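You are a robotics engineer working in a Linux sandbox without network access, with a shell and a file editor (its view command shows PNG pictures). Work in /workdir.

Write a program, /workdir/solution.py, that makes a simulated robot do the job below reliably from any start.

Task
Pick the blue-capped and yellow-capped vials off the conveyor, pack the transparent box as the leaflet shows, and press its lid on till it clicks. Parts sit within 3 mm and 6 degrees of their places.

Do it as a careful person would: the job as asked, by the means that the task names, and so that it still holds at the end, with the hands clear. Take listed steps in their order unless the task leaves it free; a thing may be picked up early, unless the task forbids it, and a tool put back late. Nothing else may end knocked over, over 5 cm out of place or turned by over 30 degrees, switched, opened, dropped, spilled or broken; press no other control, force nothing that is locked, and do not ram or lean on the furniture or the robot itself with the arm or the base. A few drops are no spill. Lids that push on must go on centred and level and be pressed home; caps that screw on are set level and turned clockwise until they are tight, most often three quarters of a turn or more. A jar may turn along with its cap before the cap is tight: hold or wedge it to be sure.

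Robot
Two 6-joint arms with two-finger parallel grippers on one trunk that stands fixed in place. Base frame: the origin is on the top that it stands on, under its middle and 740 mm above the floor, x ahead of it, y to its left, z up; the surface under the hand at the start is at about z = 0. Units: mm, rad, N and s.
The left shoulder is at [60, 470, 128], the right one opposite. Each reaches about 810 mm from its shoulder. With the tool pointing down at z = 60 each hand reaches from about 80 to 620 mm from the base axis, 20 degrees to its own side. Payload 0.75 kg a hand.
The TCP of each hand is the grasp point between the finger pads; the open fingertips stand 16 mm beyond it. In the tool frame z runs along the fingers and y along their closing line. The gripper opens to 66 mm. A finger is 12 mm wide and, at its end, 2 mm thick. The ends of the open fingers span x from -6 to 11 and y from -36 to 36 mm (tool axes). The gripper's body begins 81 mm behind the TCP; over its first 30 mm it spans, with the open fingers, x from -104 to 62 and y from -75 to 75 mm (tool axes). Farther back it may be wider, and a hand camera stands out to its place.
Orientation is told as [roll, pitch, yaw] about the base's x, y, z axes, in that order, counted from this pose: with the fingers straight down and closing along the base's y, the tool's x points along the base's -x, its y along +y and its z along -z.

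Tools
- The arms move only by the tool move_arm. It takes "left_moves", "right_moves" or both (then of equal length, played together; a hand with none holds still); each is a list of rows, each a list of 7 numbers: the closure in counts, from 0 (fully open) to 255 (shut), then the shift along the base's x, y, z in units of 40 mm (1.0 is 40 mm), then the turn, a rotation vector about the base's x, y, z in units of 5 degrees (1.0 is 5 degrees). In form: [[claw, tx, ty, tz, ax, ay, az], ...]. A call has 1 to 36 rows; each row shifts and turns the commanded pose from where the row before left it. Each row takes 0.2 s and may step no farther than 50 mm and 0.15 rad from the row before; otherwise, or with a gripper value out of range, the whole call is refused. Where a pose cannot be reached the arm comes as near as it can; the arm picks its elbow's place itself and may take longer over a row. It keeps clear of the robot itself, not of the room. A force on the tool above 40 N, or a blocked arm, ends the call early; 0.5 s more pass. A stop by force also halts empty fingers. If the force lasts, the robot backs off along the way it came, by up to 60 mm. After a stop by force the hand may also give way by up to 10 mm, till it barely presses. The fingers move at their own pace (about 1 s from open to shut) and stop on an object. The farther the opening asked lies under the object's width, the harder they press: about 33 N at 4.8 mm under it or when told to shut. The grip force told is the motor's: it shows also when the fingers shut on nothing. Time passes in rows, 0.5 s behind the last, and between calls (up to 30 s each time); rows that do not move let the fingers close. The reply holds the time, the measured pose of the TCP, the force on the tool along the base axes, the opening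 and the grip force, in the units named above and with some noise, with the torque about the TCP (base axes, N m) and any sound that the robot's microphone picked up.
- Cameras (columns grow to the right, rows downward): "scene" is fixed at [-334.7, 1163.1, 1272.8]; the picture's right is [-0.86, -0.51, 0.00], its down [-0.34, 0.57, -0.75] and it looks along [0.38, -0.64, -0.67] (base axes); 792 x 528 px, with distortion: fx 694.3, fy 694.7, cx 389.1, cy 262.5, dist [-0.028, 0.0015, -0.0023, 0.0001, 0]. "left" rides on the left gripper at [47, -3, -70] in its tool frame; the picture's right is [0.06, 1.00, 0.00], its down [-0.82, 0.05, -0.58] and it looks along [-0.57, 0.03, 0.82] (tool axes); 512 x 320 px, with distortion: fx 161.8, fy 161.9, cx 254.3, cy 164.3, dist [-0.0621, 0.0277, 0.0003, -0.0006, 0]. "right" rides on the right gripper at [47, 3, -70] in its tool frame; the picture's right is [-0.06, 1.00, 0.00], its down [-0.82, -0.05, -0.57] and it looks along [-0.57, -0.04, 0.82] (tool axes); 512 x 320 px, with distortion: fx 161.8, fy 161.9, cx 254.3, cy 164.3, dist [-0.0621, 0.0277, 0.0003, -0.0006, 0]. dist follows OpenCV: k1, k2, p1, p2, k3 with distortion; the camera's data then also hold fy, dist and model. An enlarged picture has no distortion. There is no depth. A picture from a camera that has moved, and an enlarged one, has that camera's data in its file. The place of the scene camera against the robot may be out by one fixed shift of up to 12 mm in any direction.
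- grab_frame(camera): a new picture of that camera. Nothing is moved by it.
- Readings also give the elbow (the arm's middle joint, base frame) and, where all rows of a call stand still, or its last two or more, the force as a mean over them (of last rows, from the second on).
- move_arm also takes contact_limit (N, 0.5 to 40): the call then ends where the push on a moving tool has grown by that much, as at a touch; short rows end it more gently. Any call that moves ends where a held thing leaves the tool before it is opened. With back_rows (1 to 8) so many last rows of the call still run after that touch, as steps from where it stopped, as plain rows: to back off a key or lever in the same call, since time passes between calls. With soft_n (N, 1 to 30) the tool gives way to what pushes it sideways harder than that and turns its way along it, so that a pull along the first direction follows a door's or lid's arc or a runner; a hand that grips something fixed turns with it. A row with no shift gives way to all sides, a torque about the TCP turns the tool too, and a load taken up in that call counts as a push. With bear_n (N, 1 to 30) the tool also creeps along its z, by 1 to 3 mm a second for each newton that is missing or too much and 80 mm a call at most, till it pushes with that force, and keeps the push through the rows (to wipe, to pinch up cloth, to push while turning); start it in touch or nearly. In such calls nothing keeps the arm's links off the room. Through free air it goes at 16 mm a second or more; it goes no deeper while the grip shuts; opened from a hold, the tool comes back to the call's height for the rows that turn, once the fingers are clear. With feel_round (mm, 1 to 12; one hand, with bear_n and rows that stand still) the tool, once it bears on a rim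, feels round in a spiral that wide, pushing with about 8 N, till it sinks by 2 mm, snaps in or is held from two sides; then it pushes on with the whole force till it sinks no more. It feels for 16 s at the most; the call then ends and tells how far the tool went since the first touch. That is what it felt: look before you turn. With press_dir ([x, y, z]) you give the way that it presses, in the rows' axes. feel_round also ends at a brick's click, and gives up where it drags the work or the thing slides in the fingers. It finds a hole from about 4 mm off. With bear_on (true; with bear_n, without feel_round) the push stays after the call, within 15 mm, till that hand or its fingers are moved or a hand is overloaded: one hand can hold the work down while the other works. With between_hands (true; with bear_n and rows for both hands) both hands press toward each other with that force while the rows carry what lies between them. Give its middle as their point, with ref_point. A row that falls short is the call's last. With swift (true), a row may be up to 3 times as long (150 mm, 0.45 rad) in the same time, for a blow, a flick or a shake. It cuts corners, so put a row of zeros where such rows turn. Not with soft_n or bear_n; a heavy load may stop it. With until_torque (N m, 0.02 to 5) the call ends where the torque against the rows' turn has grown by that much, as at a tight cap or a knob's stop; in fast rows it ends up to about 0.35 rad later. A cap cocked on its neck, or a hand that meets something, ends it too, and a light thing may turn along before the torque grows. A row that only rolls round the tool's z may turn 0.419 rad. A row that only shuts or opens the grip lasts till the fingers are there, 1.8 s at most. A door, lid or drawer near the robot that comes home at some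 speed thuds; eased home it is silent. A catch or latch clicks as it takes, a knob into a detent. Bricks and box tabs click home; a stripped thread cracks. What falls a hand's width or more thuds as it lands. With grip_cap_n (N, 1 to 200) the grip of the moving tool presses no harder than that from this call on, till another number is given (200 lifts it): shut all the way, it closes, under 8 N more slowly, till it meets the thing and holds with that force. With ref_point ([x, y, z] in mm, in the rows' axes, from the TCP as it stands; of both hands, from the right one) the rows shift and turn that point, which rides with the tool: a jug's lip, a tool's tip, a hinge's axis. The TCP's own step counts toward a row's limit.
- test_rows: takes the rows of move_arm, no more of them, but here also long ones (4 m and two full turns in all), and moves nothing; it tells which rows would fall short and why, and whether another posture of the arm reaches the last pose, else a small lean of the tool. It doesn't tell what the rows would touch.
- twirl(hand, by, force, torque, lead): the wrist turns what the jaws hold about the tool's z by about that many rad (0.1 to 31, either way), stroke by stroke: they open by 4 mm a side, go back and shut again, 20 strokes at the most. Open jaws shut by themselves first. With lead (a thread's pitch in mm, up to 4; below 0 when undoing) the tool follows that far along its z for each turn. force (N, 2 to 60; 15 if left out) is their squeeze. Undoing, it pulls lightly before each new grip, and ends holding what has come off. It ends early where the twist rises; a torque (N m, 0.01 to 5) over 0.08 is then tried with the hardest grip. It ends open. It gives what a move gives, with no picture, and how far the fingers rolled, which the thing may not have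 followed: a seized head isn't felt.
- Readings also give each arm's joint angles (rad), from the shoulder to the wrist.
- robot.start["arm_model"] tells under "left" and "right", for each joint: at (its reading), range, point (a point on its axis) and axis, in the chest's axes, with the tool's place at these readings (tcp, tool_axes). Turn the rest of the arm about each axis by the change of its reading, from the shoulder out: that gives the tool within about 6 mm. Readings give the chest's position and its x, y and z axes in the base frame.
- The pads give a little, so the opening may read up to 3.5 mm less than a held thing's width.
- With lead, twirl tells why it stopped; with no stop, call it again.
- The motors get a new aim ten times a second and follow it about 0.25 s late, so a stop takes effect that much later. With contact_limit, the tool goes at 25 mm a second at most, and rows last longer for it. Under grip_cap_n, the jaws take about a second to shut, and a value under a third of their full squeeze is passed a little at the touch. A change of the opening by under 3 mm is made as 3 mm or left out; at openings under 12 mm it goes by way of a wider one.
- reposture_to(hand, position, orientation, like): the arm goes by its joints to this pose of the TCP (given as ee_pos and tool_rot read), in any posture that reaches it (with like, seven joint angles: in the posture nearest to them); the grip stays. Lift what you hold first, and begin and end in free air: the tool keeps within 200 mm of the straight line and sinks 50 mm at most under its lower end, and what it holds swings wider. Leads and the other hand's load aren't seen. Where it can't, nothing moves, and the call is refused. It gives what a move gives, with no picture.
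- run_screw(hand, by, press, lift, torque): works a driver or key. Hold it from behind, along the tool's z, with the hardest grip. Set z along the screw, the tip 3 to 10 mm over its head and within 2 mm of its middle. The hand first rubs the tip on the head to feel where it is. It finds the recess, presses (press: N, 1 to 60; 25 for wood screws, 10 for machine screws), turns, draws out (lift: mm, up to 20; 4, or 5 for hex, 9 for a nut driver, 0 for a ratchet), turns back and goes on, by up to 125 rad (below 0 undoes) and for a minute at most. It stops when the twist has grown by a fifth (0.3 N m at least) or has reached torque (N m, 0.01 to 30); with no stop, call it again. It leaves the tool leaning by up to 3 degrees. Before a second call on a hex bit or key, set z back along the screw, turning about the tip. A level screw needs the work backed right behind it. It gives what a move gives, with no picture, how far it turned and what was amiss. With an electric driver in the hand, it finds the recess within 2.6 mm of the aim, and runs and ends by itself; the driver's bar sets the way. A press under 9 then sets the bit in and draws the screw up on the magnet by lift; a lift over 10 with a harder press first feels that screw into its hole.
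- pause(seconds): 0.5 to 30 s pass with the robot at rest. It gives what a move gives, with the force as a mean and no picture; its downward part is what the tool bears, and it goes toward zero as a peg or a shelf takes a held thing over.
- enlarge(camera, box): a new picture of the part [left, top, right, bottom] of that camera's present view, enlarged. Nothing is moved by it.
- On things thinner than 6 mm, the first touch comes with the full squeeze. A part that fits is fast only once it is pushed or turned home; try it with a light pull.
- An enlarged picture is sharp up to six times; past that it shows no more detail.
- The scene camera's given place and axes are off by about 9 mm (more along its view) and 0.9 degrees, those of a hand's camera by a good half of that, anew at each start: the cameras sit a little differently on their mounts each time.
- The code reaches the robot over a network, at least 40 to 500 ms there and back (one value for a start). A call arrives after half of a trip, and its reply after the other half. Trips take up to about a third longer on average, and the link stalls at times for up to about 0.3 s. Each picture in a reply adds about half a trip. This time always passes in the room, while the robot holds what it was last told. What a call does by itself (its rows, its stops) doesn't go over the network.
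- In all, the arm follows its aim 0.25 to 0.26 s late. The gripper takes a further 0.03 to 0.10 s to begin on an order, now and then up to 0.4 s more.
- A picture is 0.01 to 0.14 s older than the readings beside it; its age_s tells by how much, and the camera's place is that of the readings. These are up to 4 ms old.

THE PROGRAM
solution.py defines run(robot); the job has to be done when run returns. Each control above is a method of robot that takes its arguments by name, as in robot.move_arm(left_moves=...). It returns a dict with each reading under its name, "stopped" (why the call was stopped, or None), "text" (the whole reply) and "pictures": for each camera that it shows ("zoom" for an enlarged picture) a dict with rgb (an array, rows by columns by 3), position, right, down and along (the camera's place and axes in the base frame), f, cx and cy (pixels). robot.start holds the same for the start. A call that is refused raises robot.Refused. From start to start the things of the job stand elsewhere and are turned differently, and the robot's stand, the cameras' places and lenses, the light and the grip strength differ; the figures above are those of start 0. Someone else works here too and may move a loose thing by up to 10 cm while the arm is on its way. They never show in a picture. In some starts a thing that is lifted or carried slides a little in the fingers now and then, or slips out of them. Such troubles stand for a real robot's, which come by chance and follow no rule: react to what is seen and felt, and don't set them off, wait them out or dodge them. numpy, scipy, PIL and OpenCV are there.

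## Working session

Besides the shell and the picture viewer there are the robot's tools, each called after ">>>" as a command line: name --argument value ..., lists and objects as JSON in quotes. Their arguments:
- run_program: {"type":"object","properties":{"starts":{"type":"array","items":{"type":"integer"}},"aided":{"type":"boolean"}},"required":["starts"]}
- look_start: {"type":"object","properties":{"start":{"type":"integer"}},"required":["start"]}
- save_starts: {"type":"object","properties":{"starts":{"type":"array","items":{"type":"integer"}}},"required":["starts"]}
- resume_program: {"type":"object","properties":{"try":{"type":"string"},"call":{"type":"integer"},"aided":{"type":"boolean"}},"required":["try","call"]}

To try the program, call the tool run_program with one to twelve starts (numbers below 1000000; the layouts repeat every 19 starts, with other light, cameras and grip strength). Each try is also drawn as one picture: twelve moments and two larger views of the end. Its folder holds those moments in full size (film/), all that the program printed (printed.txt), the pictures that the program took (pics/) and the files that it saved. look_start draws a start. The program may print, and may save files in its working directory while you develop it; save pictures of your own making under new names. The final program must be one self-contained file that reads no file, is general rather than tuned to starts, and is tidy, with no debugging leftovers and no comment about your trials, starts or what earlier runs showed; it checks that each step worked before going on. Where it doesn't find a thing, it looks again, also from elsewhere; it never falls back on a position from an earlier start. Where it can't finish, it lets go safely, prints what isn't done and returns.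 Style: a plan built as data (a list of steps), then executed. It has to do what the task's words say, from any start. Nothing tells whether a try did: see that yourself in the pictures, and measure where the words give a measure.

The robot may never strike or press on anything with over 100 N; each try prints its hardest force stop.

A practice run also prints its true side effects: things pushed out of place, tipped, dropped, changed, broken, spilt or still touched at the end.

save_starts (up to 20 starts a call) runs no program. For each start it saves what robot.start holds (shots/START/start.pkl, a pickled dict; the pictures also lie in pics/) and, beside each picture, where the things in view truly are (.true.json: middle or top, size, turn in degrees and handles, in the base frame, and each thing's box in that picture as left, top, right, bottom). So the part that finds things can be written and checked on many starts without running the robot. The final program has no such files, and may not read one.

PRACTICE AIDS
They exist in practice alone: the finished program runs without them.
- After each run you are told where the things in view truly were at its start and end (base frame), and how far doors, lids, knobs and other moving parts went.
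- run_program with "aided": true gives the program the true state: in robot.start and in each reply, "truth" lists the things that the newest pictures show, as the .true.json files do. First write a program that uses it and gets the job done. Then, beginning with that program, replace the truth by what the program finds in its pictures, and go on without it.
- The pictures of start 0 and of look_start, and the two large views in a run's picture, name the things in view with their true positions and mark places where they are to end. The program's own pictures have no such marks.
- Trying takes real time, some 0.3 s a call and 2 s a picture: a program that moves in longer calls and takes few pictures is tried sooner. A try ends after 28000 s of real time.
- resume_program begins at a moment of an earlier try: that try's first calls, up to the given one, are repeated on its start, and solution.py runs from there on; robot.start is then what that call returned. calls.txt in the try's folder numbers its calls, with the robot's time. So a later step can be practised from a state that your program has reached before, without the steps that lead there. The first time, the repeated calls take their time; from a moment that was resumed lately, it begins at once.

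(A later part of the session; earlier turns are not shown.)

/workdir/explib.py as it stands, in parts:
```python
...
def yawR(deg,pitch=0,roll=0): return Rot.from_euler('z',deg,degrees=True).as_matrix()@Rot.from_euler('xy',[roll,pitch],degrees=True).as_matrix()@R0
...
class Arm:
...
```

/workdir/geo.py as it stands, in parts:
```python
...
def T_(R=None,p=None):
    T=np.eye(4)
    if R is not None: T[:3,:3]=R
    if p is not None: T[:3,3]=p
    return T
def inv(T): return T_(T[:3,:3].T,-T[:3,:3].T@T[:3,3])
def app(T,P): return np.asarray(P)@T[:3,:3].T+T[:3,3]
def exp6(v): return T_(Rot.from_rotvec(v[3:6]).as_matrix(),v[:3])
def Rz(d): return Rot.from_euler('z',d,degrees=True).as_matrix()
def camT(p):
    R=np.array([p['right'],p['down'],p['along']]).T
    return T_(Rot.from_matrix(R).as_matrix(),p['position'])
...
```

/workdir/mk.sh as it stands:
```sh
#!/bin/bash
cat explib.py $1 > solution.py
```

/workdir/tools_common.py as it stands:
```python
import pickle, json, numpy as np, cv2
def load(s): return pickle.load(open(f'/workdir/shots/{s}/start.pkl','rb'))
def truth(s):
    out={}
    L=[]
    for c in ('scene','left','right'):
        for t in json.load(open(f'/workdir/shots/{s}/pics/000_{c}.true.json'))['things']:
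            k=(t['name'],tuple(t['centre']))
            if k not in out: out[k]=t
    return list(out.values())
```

```bash
cd /workdir; cat >> geo.py <<'E'
J6=[0,1,3,4,5,6]
class Kin:
    def __init__(s,start,h):
        m=start['arm_model'][h]; s.q0=np.array(m['at'])[J6]; s.pt=np.array(m['point'])[J6]+[0,0,128.]; s.ax=np.array(m['axis'])[J6]; s.ax/=np.linalg.norm(s.ax,axis=1)[:,None]
        s.T0=T_(Rot.from_matrix(np.array(m['tool_axes']).T).as_matrix(),np.array(m['tcp'])+[0,0,128.])
    def fk(s,q):
        T=np.eye(4); P=[];A=[]
        for i in range(6):
            P.append(app(T,s.pt[i])); A.append(T[:3,:3]@s.ax[i])
            R=Rot.from_rotvec(s.ax[i]*(q[i]-s.q0[i])).as_matrix(); T=T@T_(R,s.pt[i]-R@s.pt[i])
        return T@s.T0,np.array(P),np.array(A)
R0=np.diag([-1.,1,-1])
def toolT(r,h): return T_(Rot.from_euler('xyz',r[h+'_tool_rot']).as_matrix()@R0,r[h+'_ee_pos'])
E
cat > g4.py <<'E'
from geo import *
from tools_common import load
np.set_printoptions(linewidth=200,suppress=True,precision=2)
for run,s in (('006_start18',18),('006_start0',0)):
  L=pickle.load(open(f'tmp/{run}.pkl','rb')); st=load(s)
  for h in('left','right'):
    K=Kin(st,h); O=[l for l in L if l['cam']==h and l['n']>180]
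    print(run,h,len(O))
    for l in O:
        q=np.array(l['read'][h+'_joint angles'])[J6]; T,P,A=K.fk(q); Tt=toolT(l['read'],h); l.update(q=q,P=P,A=A,Tt=Tt,C=camT(l['pic']))
        l['dfk']=np.r_[T[:3,3]-Tt[:3,3],np.degrees(Rot.from_matrix(T[:3,:3]@Tt[:3,:3].T).as_rotvec())]
        l['X']=inv(Tt)@l['C']
        # gravity torque proxy
        ms=[(0.8,(P[1]+P[2])/2,1),(0.7,(P[2]+P[4])/2,2),(0.9,P[4]*0.55+Tt[:3,3]*0.45,4)]
        l['tau']=np.array([sum(m*9.81e-3*np.cross(c-P[j],[0,0,-1])@A[j] for m,c,k in ms if k>=j or (k==4)) for j in range(6)])
    print(' fk-read',np.abs([l['dfk'] for l in O]).max(0),' cam in tool',np.mean([l['X'][:3,3] for l in O],0),np.std([l['X'][:3,3] for l in O],0))
    def pred(l,dq,cam,base=np.zeros(6)):
        T=np.eye(4)
        for i in range(6):
            R=Rot.from_rotvec(l['A'][i]*dq[i]).as_matrix(); T=T@T_(R,l['P'][i]-R@l['P'][i])
        return T@l['C']@exp6(cam)
    for mode in (0,1):
        def res(x,full=False):
            out=[]
            for l in O:
                W=l['W']@T_(Rz(x[14]),[x[12],x[13],0]) if l['tag']=='ins' else l['W']
                dq=x[:6].copy()
                if mode: dq[[1,2,4]]+=x[15:18]*l['tau'][[1,2,4]]
                E=inv(inv(pred(l,dq,x[6:12]))@W)@l['T']
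                out.append(np.r_[E[:3,3],np.degrees(Rot.from_matrix(E[:3,:3]).as_rotvec())*3])
            if full: return np.array(out)
            return np.r_[np.ravel(out),x[:6]/0.03*.3,x[6:9]/5*.3,x[9:12]/.01*.3,x[12:15]/.4*.3,x[15:]/0.02*.3]
        r=least_squares(res,np.zeros(18),loss='soft_l1',f_scale=1,x_scale='jac'); x=r.x; e=res(x,True); e[:,3:]/=3
        print(' mode',mode,'dq',np.degrees(x[:6]),'cam',x[6:9],np.degrees(x[9:12]),'ins',x[12:15],'c',np.degrees(x[15:]),'\n   rms',np.sqrt((e**2).mean(0)))
    if s==18:
        for l,ee in zip(O,e): print('   ',l['tag'],ee,np.degrees(l['q']).round(0),l['tau'])
E
python3 g4.py
```

```text
006_start18 left 21
 fk-read [0.53 0.51 0.49 0.21 0.11 0.14]  cam in tool [ 47.24  -2.02 -70.46] [0.59 0.3  0.23]
 mode 0 dq [ 0.81  0.43 -0.73 -1.14 -0.59 -0.65] cam [-0.6  -1.74  6.96] [-0.61 -0.15  0.07] ins [0.43 2.17 0.08] c [0. 0. 0.] 
   rms [0.37 0.27 0.44 0.16 0.15 0.06]
 mode 1 dq [ 0.77  0.11 -1.58 -1.07 -0.68 -0.74] cam [-1.04 -1.77  7.22] [-0.64 -0.04  0.12] ins [0.47 2.15 0.09] c [ 0.03  0.29 -0.18] 
   rms [0.37 0.22 0.37 0.13 0.12 0.06]
    ins [ 0.14  0.    0.17 -0.02 -0.16  0.08] [ 99. -19. 136. -27.  65. 102.] [ 0.    2.48  3.27  0.29 -0.07  0.  ]
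    ins [-0.44 -0.12 -0.07 -0.05 -0.09  0.02] [101. -21. 133. -22.  67.  89.] [ 0.    2.38  3.44  0.25 -0.01 -0.  ]
    ins [ 0.13 -0.15 -0.19  0.08 -0.02  0.05] [ 83. -15. 126. -12.  71. 108.] [ 0.    3.02  3.43  0.14 -0.03 -0.  ]
    ins [ 0.12 -0.11  0.09  0.1   0.   -0.01] [ 72. -14. 123.   1.  71.  56.] [ 0.    3.18  3.46 -0.01 -0.01 -0.  ]
    ins [ 0.51  0.43  0.05 -0.    0.03 -0.  ] [ 67. -21. 128.  -3.  73.  87.] [ 0.    2.52  3.51  0.04 -0.   -0.  ]
    ins [-0.14  0.21  0.06  0.12 -0.07  0.03] [ 89. -22. 133. -12.  72. 111.] [ 0.    2.28  3.37  0.14 -0.05 -0.  ]
    ins [ 0.26  0.13 -0.18  0.08  0.05 -0.03] [ 64. -17. 122.   2.  76.  56.] [ 0.    2.9   3.55 -0.02 -0.01 -0.  ]
    ins [ 0.22  0.03 -0.04  0.08  0.16 -0.01] [ 66. -17. 124.   3.  74. 105.] [ 0.    2.87  3.53 -0.04 -0.   -0.  ]
    ins [-0.72  0.46 -0.11  0.08 -0.07  0.01] [108. -20. 127. -18.  82. 119.] [ 0.    2.49  3.42  0.24 -0.12  0.  ]
    ins [-0.68  0.04 -0.01  0.03 -0.03 -0.06] [ 93. -26. 127. -10.  79.  86.] [ 0.    2.07  3.62  0.14 -0.   -0.  ]
    ins [ 0.09 -0.26 -0.36  0.03 -0.11  0.1 ] [ 93. -12. 128. -19.  69. 112.] [ 0.    3.16  3.25  0.22 -0.09 -0.  ]
    ins [ 0.21 -0.11 -0.27  0.13 -0.05 -0.07] [ 64. -13. 118.   2.  80.  27.] [ 0.    3.3   3.5  -0.03 -0.06  0.  ]
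    ins [ 0.36  0.15 -0.37  0.05 -0.12 -0.09] [ 67. -21. 124.  -1.  76.  31.] [ 0.    2.6   3.58  0.01  0.   -0.  ]
    box [ 0.14 -0.13  0.34  0.08  0.19 -0.05] [ 64.  25.  61.   3.  86. -17.] [ 0.    7.29  3.78 -0.04  0.12  0.  ]
    box [ 0.38  0.21  1.16 -0.06  0.4  -0.11] [ 56.  18.  74.  10.  79. -42.] [ 0.    6.72  3.81 -0.14  0.13 -0.  ]
    box [ 0.05 -0.05 -0.31 -0.21  0.05  0.  ] [ 69.  37.  39.  -4. 103.  47.] [0.   8.03 3.57 0.06 0.01 0.  ]
    box [-0.71  0.31  0.77  0.07  0.02 -0.02] [ 60.  18.  84.  12.  65. -36.] [ 0.    6.69  3.8  -0.15  0.18 -0.  ]
    box [ 0.28 -0.09 -0.11 -0.23  0.01 -0.03] [70. 29. 52. -8. 94. 47.] [ 0.    7.56  3.7   0.12  0.08 -0.  ]
    box [ 0.21  0.14 -0.38 -0.02  0.06 -0.07] [65. 29. 61. -1. 78.  7.] [ 0.    7.72  3.83  0.01  0.15 -0.  ]
    box [-0.55  0.04  0.09  0.05 -0.01 -0.11] [ 65.  34.  50.   2.  90. -20.] [ 0.    8.03  3.74 -0.03  0.08  0.  ]
    box [-0.13 -0.49 -0.21 -0.38  0.05 -0.  ] [ 80.  17.  79. -17.  74.  53.] [ 0.    6.63  3.82  0.22  0.14 -0.  ]
006_start18 right 8
 fk-read [0.45 0.34 0.41 0.12 0.09 0.12]  cam in tool [ 47.07   2.97 -69.07] [0.26 0.25 0.1 ]
 mode 0 dq [-1.83 -0.38 -0.06  3.38  1.77  1.11] cam [-1.77  1.93 -9.37] [-1.04  0.47  0.47] ins [0. 0. 0.] c [0. 0. 0.] 
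   rms [0.27 0.32 0.24 0.15 0.12 0.07]
 mode 1 dq [-1.84 -0.58 -1.45  3.38  1.78  1.1 ] cam [-1.68  2.02 -9.48] [-1.03  0.48  0.47] ins [-0. -0.  0.] c [ 0.03  0.38 -0.54] 
   rms [0.27 0.32 0.24 0.15 0.1  0.07]
    box [-0.14 -0.25 -0.08 -0.04  0.01  0.04] [ 72.  19.  70. -10.  84.  54.] [0.   6.75 3.77 0.14 0.09 0.  ]
    box [-0.17 -0.1   0.11  0.05 -0.16 -0.03] [ 61.  12.  82.   3.  75. -10.] [ 0.    6.16  3.82 -0.04  0.15  0.  ]
    box [ 0.21 -0.34 -0.07  0.2   0.14  0.06] [ 73.  24.  68. -12.  88.  84.] [0.   7.14 3.68 0.17 0.   0.  ]
    box [-0.55  0.48 -0.37  0.07  0.05  0.05] [71. 25. 57. -6. 93. 54.] [0.   7.29 3.71 0.08 0.07 0.  ]
    box [ 0.18  0.22  0.28  0.19 -0.05 -0.18] [ 60.  17.  80.   2.  75. -10.] [ 0.    6.6   3.76 -0.02  0.11 -0.  ]
    box [ 0.37  0.37 -0.29  0.15 -0.1  -0.06] [ 82.  10.  91. -26.  70.  72.] [ 0.    5.95  3.73  0.32  0.09 -0.  ]
    box [-0.04  0.02  0.35 -0.03 -0.13  0.01] [ 58.   8.  91.   6.  69. -20.] [ 0.    5.76  3.81 -0.08  0.17  0.  ]
    box [ 0.03 -0.46  0.12 -0.25  0.02  0.02] [68. 18. 75. -4. 82. 34.] [0.   6.69 3.74 0.06 0.07 0.  ]
006_start0 left 22
 fk-read [0.51 0.49 0.82 0.16 0.14 0.11]  cam in tool [ 47.93  -2.65 -70.58] [0.37 0.59 0.21]
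 mode 0 dq [-0.9   0.19 -0.35  2.82 -0.17 -0.15] cam [ 0.98  2.33 -7.77] [-0.32 -0.05 -0.12] ins [-1.07 -0.42  0.14] c [0. 0. 0.] 
   rms [0.35 0.22 0.35 0.18 0.19 0.06]
 mode 1 dq [-0.9   0.07 -0.83  2.84 -0.27 -0.14] cam [ 0.88  2.83 -7.98] [-0.31 -0.05 -0.09] ins [-1.08 -0.42  0.13] c [ 0.01  0.17 -0.57] 
   rms [0.34 0.24 0.33 0.19 0.18 0.05]
006_start0 right 5
 fk-read [0.42 0.31 0.47 0.06 0.05 0.1 ]  cam in tool [ 47.28   3.02 -69.01] [0.25 0.2  0.14]
 mode 0 dq [-0.93  0.32 -0.42  1.84  1.65 -3.39] cam [ 1.07  0.33 -0.73] [-0.28  0.43 -0.09] ins [0. 0. 0.] c [0. 0. 0.] 
   rms [0.26 0.17 0.13 0.11 0.08 0.04]
 mode 1 dq [-0.93  0.24 -0.01  1.86  1.58 -3.39] cam [ 0.98  0.16 -0.63] [-0.29  0.43 -0.1 ] ins [ 0. -0.  0.] c [ 0.01 -0.12  0.82] 
   rms [0.23 0.18 0.11 0.11 0.07 0.04]
```

```bash
cd /workdir; cat > e4.py <<'E'
def run(robot):
    out=[]
    for h,s in (('left',1),('right',-1)):
        A=Arm(robot,h); B=Arm(robot,'right' if s==1 else 'left')
        if s==1: B.go([250,-400,250],yawR(0),say=False)
        def go(p=None,R=None,tag='',**k):
            r=A.go(p,R,say=False,**k); out.append(dict(h=h,tag=tag,cp=A.cp.copy(),cR=A.cR.copy(),read={k:v for k,v in r.items() if k not in('pictures','truth')}))
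            if 'short' in r['text'] or 'reach' in r['text']: print(r['text'])
        for P,Rr in (([275,s*20,200],yawR(-45*s,-15)),([150,s*280,180],yawR(-20*s)),([420,s*50,190],yawR(-45*s,-20))):
            go(P,Rr,'far'); go(tag='still'); go(still=5,tag='still5')
            go(A.cp+[0,0,-40],tag='down40')
            for k in range(3): go(A.cp+[0,0,-3],tag='down3')
            for k in range(5): go(A.cp+[1.5,0,0],tag='x+')
            for k in range(5): go(A.cp+[-1.5,0,0],tag='x-')
            for k in range(5): go(A.cp+[0,1.5,0],tag='y+')
            for k in range(5): go(A.cp+[0,-1.5,0],tag='y-')
            for k in range(6): go(A.cp+[0,0,3],tag='up3')
            go(A.cp+[0,0,30],tag='up30')
            go(A.cp+[0,0,-40],tag='slowdown',step=4)
            for k in range(4): go(R=Rot.from_euler('z',.5,degrees=True).as_matrix()@A.cR,tag='rz+')
            for k in range(4): go(R=Rot.from_euler('z',-.5,degrees=True).as_matrix()@A.cR,tag='rz-')
            go(A.cp+[0,0,50],tag='up')
        go([250,s*400,250],yawR(0))
    pickle.dump(out,open('fr.pkl','wb'))
E
./mk.sh e4.py
```

```text
(no output)
```

>>> run_program --starts '[18]'

```text
start 18: the program ran to its end; ended at 305 s after 267 calls; force stops 0; side effects: none; picture: runs/007_start18/film.png
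truly, at the start (base frame, mm): vial insert middle [127.0, 235.0, 19.0], turned -65.0 degrees; blue-capped sample vial middle [435.0, 325.0, 74.0], turned -102.0 degrees; blue-capped sample vial middle [436.0, 265.0, 74.0], turned -87.0 degrees; yellow-capped solvent vial middle [421.0, 383.0, 74.0], turned -111.0 degrees; blue-capped sample vial middle [432.0, 152.0, 74.0], turned -117.0 degrees; blue-capped sample vial middle [421.0, 82.0, 74.0], turned 57.0 degrees; yellow-capped solvent vial middle [429.0, 33.0, 74.0], turned -91.0 degrees; blue-capped sample vial middle [426.0, -26.0, 74.0], turned -84.0 degrees; blue-capped sample vial middle [434.0, -146.0, 74.0], turned -117.0 degrees; yellow-capped solvent vial middle [434.0, -207.0, 74.0], turned -138.0 degrees; blue-capped sample vial middle [428.0, -278.0, 74.0], turned -89.0 degrees; blue-capped sample vial middle [427.0, -325.0, 74.0], turned -108.0 degrees; yellow-capped solvent vial middle [428.0, -387.0, 74.0], turned -125.0 degrees; desiccant canister middle [297.0, -186.0, 16.0], turned 4.0 degrees; transparent lid middle [267.0, -340.0, 16.0], turned 151.0 degrees; red-capped sample vial middle [434.0, -84.0, 74.0], turned -134.0 degrees
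truly, at the end (base frame, mm): vial insert middle [127.0, 235.0, 19.0], turned -65.0 degrees; blue-capped sample vial middle [435.0, 325.0, 74.0], turned -102.0 degrees; blue-capped sample vial middle [436.0, 265.0, 74.0], turned -87.0 degrees; yellow-capped solvent vial middle [421.0, 383.0, 74.0], turned -111.0 degrees; blue-capped sample vial middle [432.0, 152.0, 74.0], turned -117.0 degrees; blue-capped sample vial middle [421.0, 82.0, 74.0], turned 57.0 degrees; yellow-capped solvent vial middle [429.0, 33.0, 74.0], turned -91.0 degrees; blue-capped sample vial middle [426.0, -26.0, 74.0], turned -84.0 degrees; blue-capped sample vial middle [434.0, -146.0, 74.0], turned -117.0 degrees; yellow-capped solvent vial middle [434.0, -207.0, 74.0], turned -138.0 degrees; blue-capped sample vial middle [428.0, -278.0, 74.0], turned -89.0 degrees; blue-capped sample vial middle [427.0, -325.0, 74.0], turned -108.0 degrees; yellow-capped solvent vial middle [428.0, -387.0, 74.0], turned -125.0 degrees; desiccant canister middle [297.0, -186.0, 16.0], turned 4.0 degrees; transparent lid middle [267.0, -340.0, 16.0], turned 151.0 degrees
```

```bash
cd /workdir; cat >> geo.py <<'E'
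def jac(T,P,A): return np.vstack([np.cross(A,T[:3,3]-P).T,A.T])
def ik(K,T,q):
    q=np.array(q,float)
    for _ in range(8):
        F,P,A=K.fk(q); e=np.r_[T[:3,3]-F[:3,3],Rot.from_matrix(T[:3,:3]@F[:3,:3].T).as_rotvec()]
        q+=np.linalg.solve(jac(F,P,A),e)
    return q
E
cat > g5.py <<'E'
from geo import *
from tools_common import load
np.set_printoptions(linewidth=200,suppress=True,precision=2,formatter={'float':lambda x:'%6.2f'%x})
D=pickle.load(open('runs/007_start18/fr.pkl','rb')); st=load(18)
prev=None
for d in D[:46]+D[84:100]:
    h=d['h']; K=Kin(st,h); r=d['read']; q=np.array(r[h+'_joint angles'])[J6]
    qm=ik(K,toolT(r,h),q); qc=ik(K,T_(d['cR'],d['cp']),q); F,P,A=K.fk(qm)
    tau=jac(F,P,A).T@np.r_[np.array(r[h+'_ft_force'])/1000,r[h+'_ft_torque']]
    if prev is not None: print('%-8s'%d['tag'],'dc',np.degrees(qc-prev[0]),'lag',np.degrees(qc-qm),'tau',tau[:3],'e',np.array(r[h+'_ee_pos'])-d['cp'])
    prev=(qc,qm)
E
python3 g5.py
```

```text
still    dc [  0.00   0.00   0.00  -0.00   0.00   0.00] lag [  0.37   0.87  -1.09  -0.79   0.23   0.51] tau [  0.07   0.18   2.38] e [ -1.20   4.00   0.90]
still5   dc [  0.00   0.00   0.00   0.00   0.00   0.00] lag [  0.37   0.80  -0.96  -0.79   0.17   0.52] tau [ -0.08   0.90   2.57] e [ -1.00   3.70   1.00]
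down40   dc [  0.00   0.57   6.80  -0.24  -7.34   0.78] lag [  0.41   1.09  -0.39  -1.06   0.02   0.94] tau [  0.21  -1.90  -1.77] e [ -0.80   2.20   6.80]
down3    dc [  0.00   0.08   0.45  -0.02  -0.53   0.06] lag [  0.41   0.95  -0.27  -1.04   0.04   0.88] tau [ -0.02  -1.94  -1.76] e [ -0.50   1.60   6.30]
down3    dc [  0.00   0.09   0.44  -0.02  -0.53   0.06] lag [  0.35   1.01  -0.48  -0.92   0.15   0.61] tau [ -0.47  -1.81  -1.85] e [ -0.80   2.00   5.70]
down3    dc [  0.00   0.09   0.44  -0.02  -0.53   0.06] lag [  0.34   0.99  -0.53  -0.92   0.22   0.61] tau [ -0.64  -2.18  -1.88] e [ -0.80   1.90   5.30]
x+       dc [ -0.17   0.12  -0.18   0.05   0.04  -0.19] lag [  0.18   0.91  -0.67  -0.91   0.19   0.42] tau [ -0.24  -0.85  -0.31] e [ -2.30   1.90   3.70]
x+       dc [ -0.17   0.12  -0.18   0.05   0.04  -0.19] lag [  0.08   0.93  -0.84  -0.90   0.27   0.30] tau [  0.04  -1.02   0.12] e [ -3.30   1.90   3.00]
x+       dc [ -0.17   0.12  -0.18   0.05   0.05  -0.19] lag [  0.05   1.05  -1.11  -0.77   0.38   0.21] tau [  0.11  -0.37   0.64] e [ -3.50   2.70   2.50]
x+       dc [ -0.17   0.12  -0.19   0.05   0.05  -0.19] lag [  0.17   0.91  -1.29  -0.81   0.45   0.43] tau [  0.35   0.33   2.64] e [ -2.80   3.50   0.30]
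x+       dc [ -0.17   0.12  -0.19   0.05   0.05  -0.19] lag [  0.18   0.93  -1.32  -0.69   0.42   0.39] tau [  0.03   0.99   2.99] e [ -2.50   3.90   0.30]
x-       dc [  0.17  -0.12   0.19  -0.05  -0.05   0.19] lag [  0.39   0.80  -1.12  -0.87   0.41   0.67] tau [ -0.19  -0.02   1.83] e [ -1.00   3.70   0.30]
x-       dc [  0.17  -0.12   0.19  -0.05  -0.05   0.19] lag [  0.47   0.73  -1.04  -0.84   0.51   0.74] tau [ -0.52  -1.71  -1.93] e [  0.00   3.40   0.30]
x-       dc [  0.17  -0.12   0.18  -0.05  -0.05   0.19] lag [  0.45   0.56  -0.79  -0.88   0.34   0.74] tau [ -0.17  -1.36  -1.73] e [ -0.10   2.80   0.10]
x-       dc [  0.17  -0.12   0.18  -0.05  -0.04   0.19] lag [  0.45   0.46  -0.71  -1.01   0.40   0.85] tau [ -0.47  -1.02  -0.86] e [ -0.20   2.10  -0.20]
x-       dc [  0.17  -0.12   0.18  -0.05  -0.04   0.19] lag [  0.46   0.34  -0.58  -1.02   0.40   0.86] tau [ -0.30  -1.78  -2.40] e [  0.10   1.60  -0.50]
y+       dc [ -0.08  -0.27   0.41   0.01  -0.15  -0.07] lag [  0.34   0.04  -0.39  -0.98   0.18   0.72] tau [ -0.52  -1.27  -2.61] e [ -0.70   1.00  -2.10]
y+       dc [ -0.08  -0.27   0.41   0.01  -0.15  -0.07] lag [  0.25  -0.12  -0.70  -0.96   0.46   0.58] tau [  0.15  -1.06  -2.98] e [ -1.50   1.00  -5.10]
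y+       dc [ -0.08  -0.27   0.41   0.01  -0.15  -0.07] lag [  0.18  -0.45  -0.49  -0.93   0.32   0.56] tau [  0.14  -0.80  -2.80] e [ -1.70   0.30  -6.80]
y+       dc [ -0.08  -0.27   0.41   0.01  -0.14  -0.07] lag [  0.18  -0.72  -0.57  -0.97   0.27   0.54] tau [  0.18  -1.04  -3.85] e [ -2.00   0.70  -9.70]
y+       dc [ -0.08  -0.27   0.40   0.01  -0.14  -0.07] lag [  0.22  -0.92  -0.48  -0.88   0.28   0.53] tau [  0.47  -0.77  -4.18] e [ -1.30   0.50 -10.80]
y-       dc [  0.08   0.27  -0.40  -0.01   0.14   0.07] lag [  0.32  -0.62  -0.93  -0.90   0.44   0.62] tau [  0.53   0.25  -2.04] e [ -1.20   2.20 -10.80]
y-       dc [  0.08   0.27  -0.41  -0.01   0.14   0.07] lag [  0.39  -0.35  -1.31  -0.92   0.54   0.69] tau [ -0.14   1.64   1.71] e [ -1.20   3.70 -10.60]
y-       dc [  0.08   0.27  -0.41  -0.01   0.15   0.07] lag [  0.43  -0.02  -1.62  -0.97   0.74   0.75] tau [ -0.41   2.09   2.92] e [ -1.40   4.50  -9.50]
y-       dc [  0.08   0.27  -0.41  -0.01   0.15   0.07] lag [  0.38   0.16  -1.30  -0.96   0.73   0.74] tau [ -0.43   1.96   3.48] e [ -1.20   3.10  -6.10]
y-       dc [  0.08   0.27  -0.41  -0.01   0.15   0.07] lag [  0.31   0.45  -1.70  -0.86   0.93   0.51] tau [ -0.31   1.13   2.94] e [ -1.90   4.00  -5.80]
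up3      dc [ -0.00  -0.09  -0.44   0.02   0.53  -0.06] lag [  0.33   0.33  -1.58  -0.89   0.88   0.53] tau [ -0.49   1.48   3.27] e [ -1.70   3.60  -6.20]
up3      dc [ -0.00  -0.09  -0.44   0.02   0.53  -0.06] lag [  0.35   0.26  -1.83  -0.87   1.06   0.51] tau [ -0.42   1.38   3.06] e [ -1.60   4.00  -8.10]
up3      dc [ -0.00  -0.08  -0.45   0.02   0.53  -0.06] lag [  0.34   0.23  -1.73  -0.87   1.00   0.49] tau [  0.18   1.97   3.24] e [ -1.60   3.70  -7.90]
up3      dc [ -0.00  -0.08  -0.46   0.02   0.53  -0.06] lag [  0.32   0.04  -1.47  -0.84   0.79   0.41] tau [ -0.52   1.59   2.66] e [ -1.40   3.20  -8.10]
up3      dc [ -0.00  -0.07  -0.47   0.02   0.54  -0.06] lag [  0.32   0.02  -1.73  -0.87   0.96   0.39] tau [  0.09   1.67   3.02] e [ -1.70   3.50  -9.70]
up3      dc [ -0.00  -0.07  -0.47   0.02   0.54  -0.06] lag [  0.32   0.00  -1.58  -0.83   0.94   0.38] tau [ -0.32   2.05   3.01] e [ -1.30   3.00  -9.00]
up30     dc [ -0.00  -0.36  -5.21   0.17   5.53  -0.58] lag [  0.27  -0.41  -1.44  -0.63   0.82   0.18] tau [ -0.23   1.87   2.24] e [ -0.60   1.80 -11.80]
slowdown dc [  0.00   0.60   6.76  -0.24  -7.32   0.78] lag [  0.31   0.29  -0.73  -0.93   0.38   0.70] tau [  0.25  -1.67  -2.71] e [ -1.10   1.70  -1.80]
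rz+      dc [  0.05   0.03  -0.05  -0.14   0.07   0.58] lag [  0.37   0.25  -0.69  -0.66   0.35   0.75] tau [ -0.07  -0.86  -1.77] e [  0.20   2.20  -1.90]
rz+      dc [  0.05   0.03  -0.05  -0.14   0.08   0.58] lag [  0.42   0.28  -0.74  -0.78   0.42   0.82] tau [ -0.65   0.10   0.34] e [  0.20   2.20  -1.90]
rz+      dc [  0.05   0.04  -0.05  -0.14   0.08   0.58] lag [  0.44   0.36  -0.88  -0.83   0.57   0.89] tau [ -0.15  -0.13   0.47] e [  0.20   2.30  -2.00]
rz+      dc [  0.05   0.04  -0.05  -0.14   0.08   0.58] lag [  0.50   0.41  -0.97  -1.01   0.69   0.99] tau [ -0.55   0.11   0.27] e [  0.10   2.30  -2.00]
rz-      dc [ -0.05  -0.04   0.05   0.14  -0.08  -0.58] lag [  0.45   0.38  -0.91  -0.87   0.61   0.41] tau [ -0.08  -0.10   0.38] e [  0.10   2.30  -2.00]
rz-      dc [ -0.05  -0.04   0.05   0.14  -0.08  -0.58] lag [  0.39   0.35  -0.89  -0.75   0.55   0.33] tau [ -0.23  -0.50  -0.68] e [  0.00   2.30  -2.10]
rz-      dc [ -0.05  -0.03   0.05   0.14  -0.08  -0.58] lag [  0.30   0.26  -0.76  -0.57   0.37   0.36] tau [ -0.17   0.21   0.47] e [ -0.20   2.20  -2.20]
rz-      dc [ -0.05  -0.03   0.05   0.14  -0.07  -0.58] lag [  0.24   0.19  -0.65  -0.44   0.21   0.16] tau [ -0.33   0.17   0.49] e [ -0.30   2.20  -2.20]
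up       dc [ -0.00  -0.58  -8.70   0.29   9.23  -0.97] lag [  0.06  -0.31  -1.25  -0.46   0.59  -0.17] tau [ -0.44   2.05   3.08] e [ -1.70   1.20  -9.90]
far      dc [ -2.01 -45.95  55.39   5.63   4.48  22.45] lag [ -0.11   0.30   0.35  -0.01  -0.08   0.29] tau [  0.19  -0.13  -2.35] e [  0.00  -1.00   2.90]
still    dc [ -0.00   0.00   0.00  -0.00   0.00  -0.00] lag [ -0.03   0.36   0.24  -0.08  -0.28   0.21] tau [  0.02  -0.10  -2.71] e [ -0.50   0.10   2.60]
rz-      dc [ -0.00   1.84   6.70   0.00  -8.54   1.00] lag [  0.08   1.53   0.09  -0.11  -0.76  -0.27] tau [  0.12  -0.42  -0.11] e [ -1.20   2.30   6.00]
rz-      dc [  0.00   0.00  -0.00  -0.00   0.00  -0.50] lag [  0.14   1.52   0.11  -0.29  -0.78  -0.20] tau [  0.31  -0.36  -1.11] e [ -1.50   2.10   6.10]
rz-      dc [  0.00   0.00  -0.00  -0.00   0.00  -0.50] lag [  0.03   1.52   0.09  -0.13  -0.76  -0.22] tau [  0.11  -0.29  -0.74] e [ -1.40   2.20   6.00]
up       dc [  0.00  -2.07  -8.27  -0.00  10.34   0.01] lag [  0.26   0.29  -0.84  -0.20   0.18   0.17] tau [  0.16   1.01   1.20] e [ -1.10   2.90  -3.30]
far      dc [-14.62  53.98 -61.36  -1.84 -12.52 -39.34] lag [  0.04   0.82  -1.42  -0.87   0.38   0.28] tau [ -0.34   2.12   4.70] e [ -4.60   1.60  -0.80]
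still    dc [  0.00  -0.00   0.00   0.00   0.00   0.00] lag [  0.03   0.56  -1.06  -0.78   0.39   0.35] tau [  0.16   2.06   4.68] e [ -3.50   0.60  -1.00]
still5   dc [ -0.00   0.00  -0.00   0.00   0.00  -0.00] lag [  0.05   0.54  -1.00  -0.78   0.41   0.37] tau [  0.39   1.35   3.75] e [ -3.20   0.50  -0.80]
down40   dc [  0.00   0.40   7.01  -0.10  -7.40   0.26] lag [  0.22   0.58   0.07  -1.00  -0.40   0.75] tau [ -0.18  -1.79  -1.53] e [ -1.60   0.40   5.50]
down3    dc [  0.00   0.07   0.46  -0.01  -0.53   0.02] lag [  0.23   0.63  -0.03  -1.00  -0.35   0.76] tau [  0.53  -1.76  -1.92] e [ -1.70   0.60   5.40]
down3    dc [  0.00   0.08   0.45  -0.01  -0.53   0.02] lag [  0.22   0.59  -0.02  -1.01  -0.32   0.77] tau [  0.04  -2.38  -1.96] e [ -1.60   0.40   5.10]
down3    dc [  0.00   0.09   0.44  -0.01  -0.52   0.02] lag [  0.22   0.64  -0.32  -1.01  -0.13   0.77] tau [ -0.02  -2.66  -2.69] e [ -2.00   0.80   3.90]
x+       dc [ -0.14   0.21  -0.34   0.05   0.13  -0.16] lag [  0.21   0.69  -0.66  -0.89   0.04   0.70] tau [  0.58  -1.38  -0.46] e [ -2.30   1.60   2.40]
x+       dc [ -0.13   0.21  -0.34   0.05   0.13  -0.16] lag [  0.24   0.70  -1.08  -0.91   0.28   0.73] tau [  0.71   0.09   2.38] e [ -2.70   2.40   0.10]
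x+       dc [ -0.13   0.21  -0.34   0.05   0.13  -0.15] lag [  0.29   0.79  -1.36  -0.94   0.35   0.78] tau [  0.13   1.47   4.21] e [ -3.00   3.30  -0.70]
x+       dc [ -0.13   0.21  -0.35   0.05   0.13  -0.15] lag [  0.32   0.61  -1.10  -0.94   0.38   0.81] tau [  0.11   1.48   4.38] e [ -2.00   2.60  -0.70]
x+       dc [ -0.13   0.21  -0.35   0.05   0.13  -0.15] lag [  0.23   0.66  -1.36  -0.91   0.48   0.70] tau [  0.36   1.22   4.36] e [ -3.10   2.60  -1.80]
```

```bash
cd /workdir; cat > e4.py <<'E'
def run(robot):
    out=[]
    for h,s in (('left',1),):
        A=Arm(robot,h); B=Arm(robot,'right' if s==1 else 'left')
        if s==1: B.go([250,-400,250],yawR(0),say=False)
        def log(r,tag): out.append(dict(h=h,tag=tag,cp=A.cp.copy(),cR=A.cR.copy(),read={k:v for k,v in r.items() if k not in('pictures','truth')}))
        def go(p=None,R=None,tag='',**k):
            r=A.go(p,R,say=False,**k); log(r,tag)
        for still,step in ((0,30),(4,30),(0,0.5)):
            go([275,s*60,230],yawR(-45*s,-10),'far')
            go(A.cp+[0,0,-30],tag='down30')
            for k in range(14):
                go(A.cp+[0,0,-3],tag=f'd3s{still}',still=still,step=step)
                if k%5==4: r=robot.pause(seconds=1); log(r,'pause')
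        go([275,s*60,230],yawR(-45*s,-10),'far')
        go(A.cp+[0,0,-30],tag='down30')
        for k in range(8): go(A.cp+[0,0,-3],tag='contact',contact_limit=20)
        for k in range(12): go(A.cp+[0,0,-0.7],tag='d.7')
    pickle.dump(out,open('fr.pkl','wb'))
E
./mk.sh e4.py
cat > g5.py <<'E'
from geo import *
from tools_common import load
import sys
np.set_printoptions(linewidth=200,suppress=True,precision=2,formatter={'float':lambda x:'%5.2f'%x})
D=pickle.load(open(sys.argv[1]+'/fr.pkl','rb')); st=load(18)
prev=None
for d in D:
    h=d['h']; K=Kin(st,h); r=d['read']; q=np.array(r[h+'_joint angles'])[J6]
    qm=ik(K,toolT(r,h),q); qc=ik(K,T_(d['cR'],d['cp']),q); F,P,A=K.fk(qm)
    tau=jac(F,P,A).T@np.r_[np.array(r[h+'_ft_force'])/1000,r[h+'_ft_torque']]
    if prev is not None: print('%-7s'%d['tag'],r['time'],'dm',np.degrees(qm-prev[1])[[1,2,4]],'lag',np.degrees(qc-qm)[[1,2,4]],'tau',tau[1:3],'e',np.array(r[h+'_ee_pos'])-d['cp'])
    prev=(qc,qm)
E
```

```text
(no output)
```

>>> run_program --starts '[18]'

```text
start 18: the program ran to its end; ended at 111 s after 77 calls; force stops 0; side effects: none; picture: runs/008_start18/film.png
truly, at the start (base frame, mm): vial insert middle [127.0, 235.0, 19.0], turned -65.0 degrees; blue-capped sample vial middle [435.0, 325.0, 74.0], turned -102.0 degrees; blue-capped sample vial middle [436.0, 265.0, 74.0], turned -87.0 degrees; yellow-capped solvent vial middle [421.0, 383.0, 74.0], turned -111.0 degrees; blue-capped sample vial middle [432.0, 152.0, 74.0], turned -117.0 degrees; blue-capped sample vial middle [421.0, 82.0, 74.0], turned 57.0 degrees; yellow-capped solvent vial middle [429.0, 33.0, 74.0], turned -91.0 degrees; blue-capped sample vial middle [426.0, -26.0, 74.0], turned -84.0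 degrees; blue-capped sample vial middle [434.0, -146.0, 74.0], turned -117.0 degrees; yellow-capped solvent vial middle [434.0, -207.0, 74.0], turned -138.0 degrees; blue-capped sample vial middle [428.0, -278.0, 74.0], turned -89.0 degrees; blue-capped sample vial middle [427.0, -325.0, 74.0], turned -108.0 degrees; yellow-capped solvent vial middle [428.0, -387.0, 74.0], turned -125.0 degrees; desiccant canister middle [297.0, -186.0, 16.0], turned 4.0 degrees; transparent lid middle [267.0, -340.0, 16.0], turned 151.0 degrees; red-capped sample vial middle [434.0, -84.0, 74.0], turned -134.0 degrees
truly, at the end (base frame, mm): vial insert middle [127.0, 235.0, 19.0], turned -65.0 degrees; blue-capped sample vial middle [435.0, 325.0, 74.0], turned -102.0 degrees; blue-capped sample vial middle [436.0, 265.0, 74.0], turned -87.0 degrees; yellow-capped solvent vial middle [421.0, 383.0, 74.0], turned -111.0 degrees; blue-capped sample vial middle [432.0, 152.0, 74.0], turned -117.0 degrees; blue-capped sample vial middle [421.0, 82.0, 74.0], turned 57.0 degrees; yellow-capped solvent vial middle [429.0, 33.0, 74.0], turned -91.0 degrees; blue-capped sample vial middle [426.0, -26.0, 74.0], turned -84.0 degrees; blue-capped sample vial middle [434.0, -146.0, 74.0], turned -117.0 degrees; yellow-capped solvent vial middle [434.0, -207.0, 74.0], turned -138.0 degrees; blue-capped sample vial middle [428.0, -278.0, 74.0], turned -89.0 degrees; blue-capped sample vial middle [427.0, -325.0, 74.0], turned -108.0 degrees; yellow-capped solvent vial middle [428.0, -387.0, 74.0], turned -125.0 degrees; desiccant canister middle [297.0, -186.0, 16.0], turned 4.0 degrees; transparent lid middle [267.0, -340.0, 16.0], turned 151.0 degrees; large transparent box middle [275.0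, -25.0, 31.0], turned -90.0 degrees
```

```bash
cd /workdir; python3 g5.py runs/008_start18
```

```text
down30  6.1 dm [ 0.04  5.12 -5.70] lag [ 0.60  0.05 -0.36] tau [-1.82 -2.19] e [-0.60  1.80  4.80]
d3s0    7.1 dm [ 0.13  0.39 -0.51] lag [ 0.49  0.21 -0.41] tau [-2.11 -1.89] e [-0.20  1.40  4.80]
d3s0    8.1 dm [-0.06  0.88 -0.81] lag [ 0.58 -0.13 -0.16] tau [-1.14 -1.68] e [-0.40  1.80  3.70]
d3s0    9.0 dm [-0.07  0.46 -0.49] lag [ 0.68 -0.06 -0.23] tau [-1.30 -1.46] e [-0.70  1.70  4.90]
d3s0    10.0 dm [ 0.17  0.20 -0.41] lag [ 0.55  0.26 -0.38] tau [-1.87 -1.88] e [-0.20  1.00  5.60]
d3s0    11.1 dm [-0.12  0.77 -0.76] lag [ 0.71  0.00 -0.18] tau [-1.77 -1.68] e [-0.50  1.30  5.50]
pause   12.9 dm [ 0.06  0.29 -0.09] lag [ 0.65 -0.29 -0.09] tau [-1.57 -1.10] e [-0.90  1.90  3.40]
d3s0    13.9 dm [ 0.06  0.30 -0.39] lag [ 0.64 -0.08 -0.26] tau [-1.85 -2.22] e [-0.60  1.80  4.40]
d3s0    14.9 dm [ 0.01  0.42 -0.58] lag [ 0.68 -0.01 -0.23] tau [-1.95 -2.02] e [-0.60  1.40  5.20]
d3s0    15.9 dm [-0.04  0.69 -0.75] lag [ 0.78 -0.20 -0.03] tau [-1.83 -1.69] e [-0.90  1.40  5.00]
d3s0    16.9 dm [ 0.08  0.58 -0.50] lag [ 0.77 -0.30 -0.08] tau [-1.55 -1.76] e [-1.20  1.80  4.30]
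d3s0    17.9 dm [-0.02  0.37 -0.49] lag [ 0.86 -0.20 -0.13] tau [-1.83 -1.70] e [-1.20  1.60  5.60]
pause   19.6 dm [ 0.04  0.03 -0.06] lag [ 0.82 -0.22 -0.07] tau [-1.81 -1.53] e [-0.90  1.60  5.20]
d3s0    20.6 dm [ 0.04  0.60 -0.53] lag [ 0.86 -0.36 -0.07] tau [-1.93 -2.01] e [-1.20  2.10  4.70]
d3s0    21.6 dm [ 0.02  0.34 -0.52] lag [ 0.92 -0.24 -0.09] tau [-1.86 -1.91] e [-0.90  1.80  5.90]
d3s0    22.6 dm [ 0.17  0.38 -0.50] lag [ 0.84 -0.17 -0.14] tau [-1.95 -2.01] e [-0.90  1.50  5.60]
d3s0    23.6 dm [ 0.13  0.35 -0.48] lag [ 0.80 -0.07 -0.20] tau [-2.37 -2.07] e [-0.90  1.20  5.80]
far     24.9 dm [-0.01 -12.03 12.90] lag [ 0.16 -0.91  0.40] tau [ 1.64  3.37] e [-0.70  1.60 -3.80]
down30  26.0 dm [-0.02  4.64 -4.91] lag [ 0.03  0.40 -0.48] tau [-1.38 -2.21] e [-0.30  0.20  2.20]
d3s4    27.8 dm [-0.01  0.75 -0.75] lag [ 0.06  0.19 -0.30] tau [-1.37 -2.23] e [-0.60  0.20  1.30]
d3s4    29.6 dm [ 0.03  0.56 -0.60] lag [ 0.05  0.16 -0.27] tau [-1.52 -2.63] e [-0.50  0.20  1.10]
d3s4    31.4 dm [ 0.01  0.64 -0.55] lag [ 0.07  0.05 -0.28] tau [-1.48 -2.16] e [-0.20  0.90  0.60]
d3s4    33.1 dm [-0.03  0.68 -0.64] lag [ 0.14 -0.11 -0.19] tau [-1.42 -2.22] e [-0.40  1.20  0.30]
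d3s4    34.9 dm [ 0.02  0.64 -0.67] lag [ 0.16 -0.24 -0.08] tau [-1.61 -2.62] e [-0.70  1.20 -0.20]
pause   36.7 dm [-0.00  0.07 -0.02] lag [ 0.16 -0.31 -0.06] tau [-1.14 -2.23] e [-0.80  1.40 -0.60]
d3s4    38.5 dm [-0.04  0.34 -0.46] lag [ 0.25 -0.15 -0.15] tau [-1.44 -2.08] e [-0.50  1.30  1.00]
d3s4    40.3 dm [ 0.06  0.34 -0.40] lag [ 0.25  0.01 -0.31] tau [-1.19 -2.23] e [-0.50  1.20  1.80]
d3s4    42.0 dm [-0.01  0.77 -0.79] lag [ 0.32 -0.27 -0.06] tau [-0.96 -0.87] e [-0.80  1.40  0.90]
d3s4    43.8 dm [ 0.01  0.62 -0.59] lag [ 0.38 -0.41 -0.02] tau [-1.25 -2.08] e [-1.00  1.80  0.60]
d3s4    45.6 dm [ 0.02  0.55 -0.61] lag [ 0.43 -0.48  0.04] tau [-1.31 -2.29] e [-1.10  1.90  0.60]
pause   47.4 dm [ 0.01  0.06 -0.03] lag [ 0.42 -0.54  0.07] tau [-1.07 -1.57] e [-1.20  2.00  0.20]
d3s4    49.2 dm [ 0.01  0.27 -0.43] lag [ 0.49 -0.35 -0.04] tau [-1.48 -2.02] e [-1.00  1.70  1.80]
d3s4    51.0 dm [-0.00  0.55 -0.54] lag [ 0.57 -0.43 -0.04] tau [-1.40 -2.14] e [-1.30  2.00  2.00]
d3s4    52.8 dm [ 0.05  0.31 -0.52] lag [ 0.61 -0.29 -0.06] tau [-1.32 -1.50] e [-1.10  1.50  3.10]
d3s4    54.5 dm [ 0.00  0.43 -0.59] lag [ 0.69 -0.28 -0.01] tau [-1.79 -1.94] e [-0.90  1.40  3.90]
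far     56.0 dm [ 0.06 -11.79 12.58] lag [-0.01 -1.35  0.90] tau [ 2.09  3.65] e [-0.50  1.00 -7.50]
down30  57.0 dm [-0.05  4.57 -4.61] lag [-0.11  0.02 -0.27] tau [-1.04 -2.34] e [-0.70  0.50 -1.00]
d3s0    58.9 dm [-0.02  0.72 -0.71] lag [-0.07 -0.16 -0.13] tau [-1.32 -2.74] e [-0.60  0.80 -1.60]
d3s0    61.0 dm [ 0.03  0.45 -0.58] lag [-0.07 -0.07 -0.11] tau [-1.29 -2.48] e [-0.50  0.40 -1.10]
d3s0    63.0 dm [-0.03  0.57 -0.53] lag [-0.00 -0.10 -0.14] tau [-1.18 -2.62] e [-0.60  0.70 -0.80]
d3s0    65.0 dm [ 0.01  0.51 -0.57] lag [ 0.03 -0.10 -0.12] tau [-1.57 -2.92] e [-0.50  0.70 -0.50]
d3s0    67.0 dm [ 0.01  0.61 -0.66] lag [ 0.05 -0.20 -0.01] tau [-1.83 -2.77] e [-0.60  0.70 -0.80]
pause   68.8 dm [ 0.04  0.01  0.04] lag [ 0.01 -0.21 -0.05] tau [-0.76 -1.79] e [-0.70  0.80 -1.20]
d3s0    70.8 dm [-0.00  0.20 -0.29] lag [ 0.06  0.10 -0.31] tau [-1.34 -2.28] e [-0.40  0.70  0.80]
d3s0    72.8 dm [-0.02  0.82 -0.80] lag [ 0.14 -0.23 -0.07] tau [-1.30 -2.52] e [-0.70  1.10 -0.30]
d3s0    74.8 dm [-0.02  0.40 -0.49] lag [ 0.22 -0.14 -0.12] tau [-1.43 -2.32] e [-0.50  1.10  0.80]
d3s0    76.8 dm [ 0.03  0.55 -0.58] lag [ 0.25 -0.21 -0.09] tau [-1.34 -2.24] e [-0.70  1.20  0.70]
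d3s0    78.8 dm [ 0.00  0.44 -0.43] lag [ 0.32 -0.17 -0.20] tau [-1.69 -2.26] e [-0.70  1.50  1.40]
pause   80.6 dm [ 0.04  0.03  0.03] lag [ 0.28 -0.20 -0.23] tau [-1.46 -2.12] e [-0.80  1.70  0.90]
d3s0    82.6 dm [-0.07  0.53 -0.72] lag [ 0.43 -0.26 -0.06] tau [-1.26 -2.05] e [-0.70  1.50  1.80]
d3s0    84.6 dm [-0.02  0.45 -0.53] lag [ 0.53 -0.25 -0.08] tau [-1.32 -1.64] e [-1.00  1.40  2.70]
d3s0    86.7 dm [ 0.04  0.51 -0.54] lag [ 0.58 -0.30 -0.07] tau [-1.67 -2.19] e [-1.10  1.60  2.80]
d3s0    88.7 dm [ 0.09  0.16 -0.51] lag [ 0.58 -0.02 -0.10] tau [-1.98 -1.95] e [-0.60  0.60  4.40]
far     90.0 dm [ 0.07 -12.09 13.08] lag [-0.13 -0.81  0.32] tau [ 1.66  3.02] e [-0.50  1.10 -5.60]
down30  91.0 dm [-0.01  4.54 -4.84] lag [-0.26  0.60 -0.63] tau [-1.47 -2.59] e [ 0.20 -0.20  0.90]
contact 92.0 dm [ 0.02  0.73 -0.75] lag [-0.27  0.41 -0.44] tau [-1.36 -2.53] e [ 0.20 -0.20 -0.10]
contact 93.0 dm [-0.07  0.67 -0.71] lag [-0.17  0.28 -0.30] tau [-1.62 -2.80] e [ 0.20 -0.10  0.00]
contact 94.0 dm [-0.01  0.78 -0.61] lag [-0.13  0.04 -0.25] tau [-1.53 -3.07] e [ 0.00  0.70 -1.10]
contact 95.0 dm [ 0.03  0.21 -0.29] lag [-0.13  0.35 -0.51] tau [-1.41 -2.56] e [ 0.00  0.40  0.60]
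contact 96.0 dm [-0.02  0.79 -0.72] lag [-0.06  0.07 -0.35] tau [-1.07 -2.46] e [-0.10  1.00 -0.40]
contact 97.0 dm [-0.00  0.41 -0.46] lag [-0.01  0.16 -0.44] tau [-1.55 -2.70] e [-0.30  0.90  0.50]
contact 98.0 dm [ 0.03  0.43 -0.57] lag [ 0.01  0.23 -0.42] tau [-1.52 -2.78] e [ 0.00  0.70  1.10]
contact 99.0 dm [-0.02  0.66 -0.67] lag [ 0.09  0.06 -0.30] tau [-1.15 -2.20] e [-0.30  0.90  0.80]
d.7     99.9 dm [-0.06  0.35 -0.30] lag [ 0.17 -0.19 -0.13] tau [-1.53 -2.84] e [-0.30  1.40  0.10]
d.7     100.9 dm [ 0.04  0.23 -0.27] lag [ 0.14 -0.30  0.01] tau [-1.31 -2.41] e [-0.40  1.30 -0.70]
d.7     102.0 dm [ 0.05 -0.04  0.08] lag [ 0.11 -0.15 -0.20] tau [-1.03 -2.10] e [-0.40  1.40 -0.20]
d.7     103.0 dm [-0.07  0.30 -0.23] lag [ 0.20 -0.34 -0.10] tau [-1.36 -2.62] e [-0.50  1.90 -0.50]
d.7     103.9 dm [ 0.02  0.00 -0.07] lag [ 0.19 -0.23 -0.16] tau [-0.65 -1.34] e [-0.40  1.70 -0.00]
d.7     104.9 dm [ 0.03 -0.02  0.03] lag [ 0.18 -0.10 -0.32] tau [-0.74 -1.02] e [-0.40  1.70  0.60]
d.7     105.9 dm [-0.03  0.18 -0.29] lag [ 0.23 -0.17 -0.16] tau [-1.09 -2.24] e [-0.30  1.50  0.70]
d.7     106.9 dm [-0.01  0.08 -0.12] lag [ 0.26 -0.14 -0.17] tau [-0.96 -1.74] e [-0.30  1.40  1.10]
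d.7     107.8 dm [ 0.01  0.11 -0.23] lag [ 0.26 -0.14 -0.07] tau [-1.32 -2.22] e [-0.50  0.90  1.20]
d.7     108.8 dm [ 0.02  0.23 -0.14] lag [ 0.26 -0.26 -0.05] tau [-1.37 -2.47] e [-0.50  1.40  0.50]
d.7     109.8 dm [-0.02  0.07 -0.05] lag [ 0.30 -0.22 -0.13] tau [-1.06 -1.59] e [-0.60  1.50  1.00]
d.7     110.8 dm [ 0.00  0.09 -0.24] lag [ 0.32 -0.20 -0.02] tau [-1.79 -2.51] e [-0.40  1.10  1.30]
```

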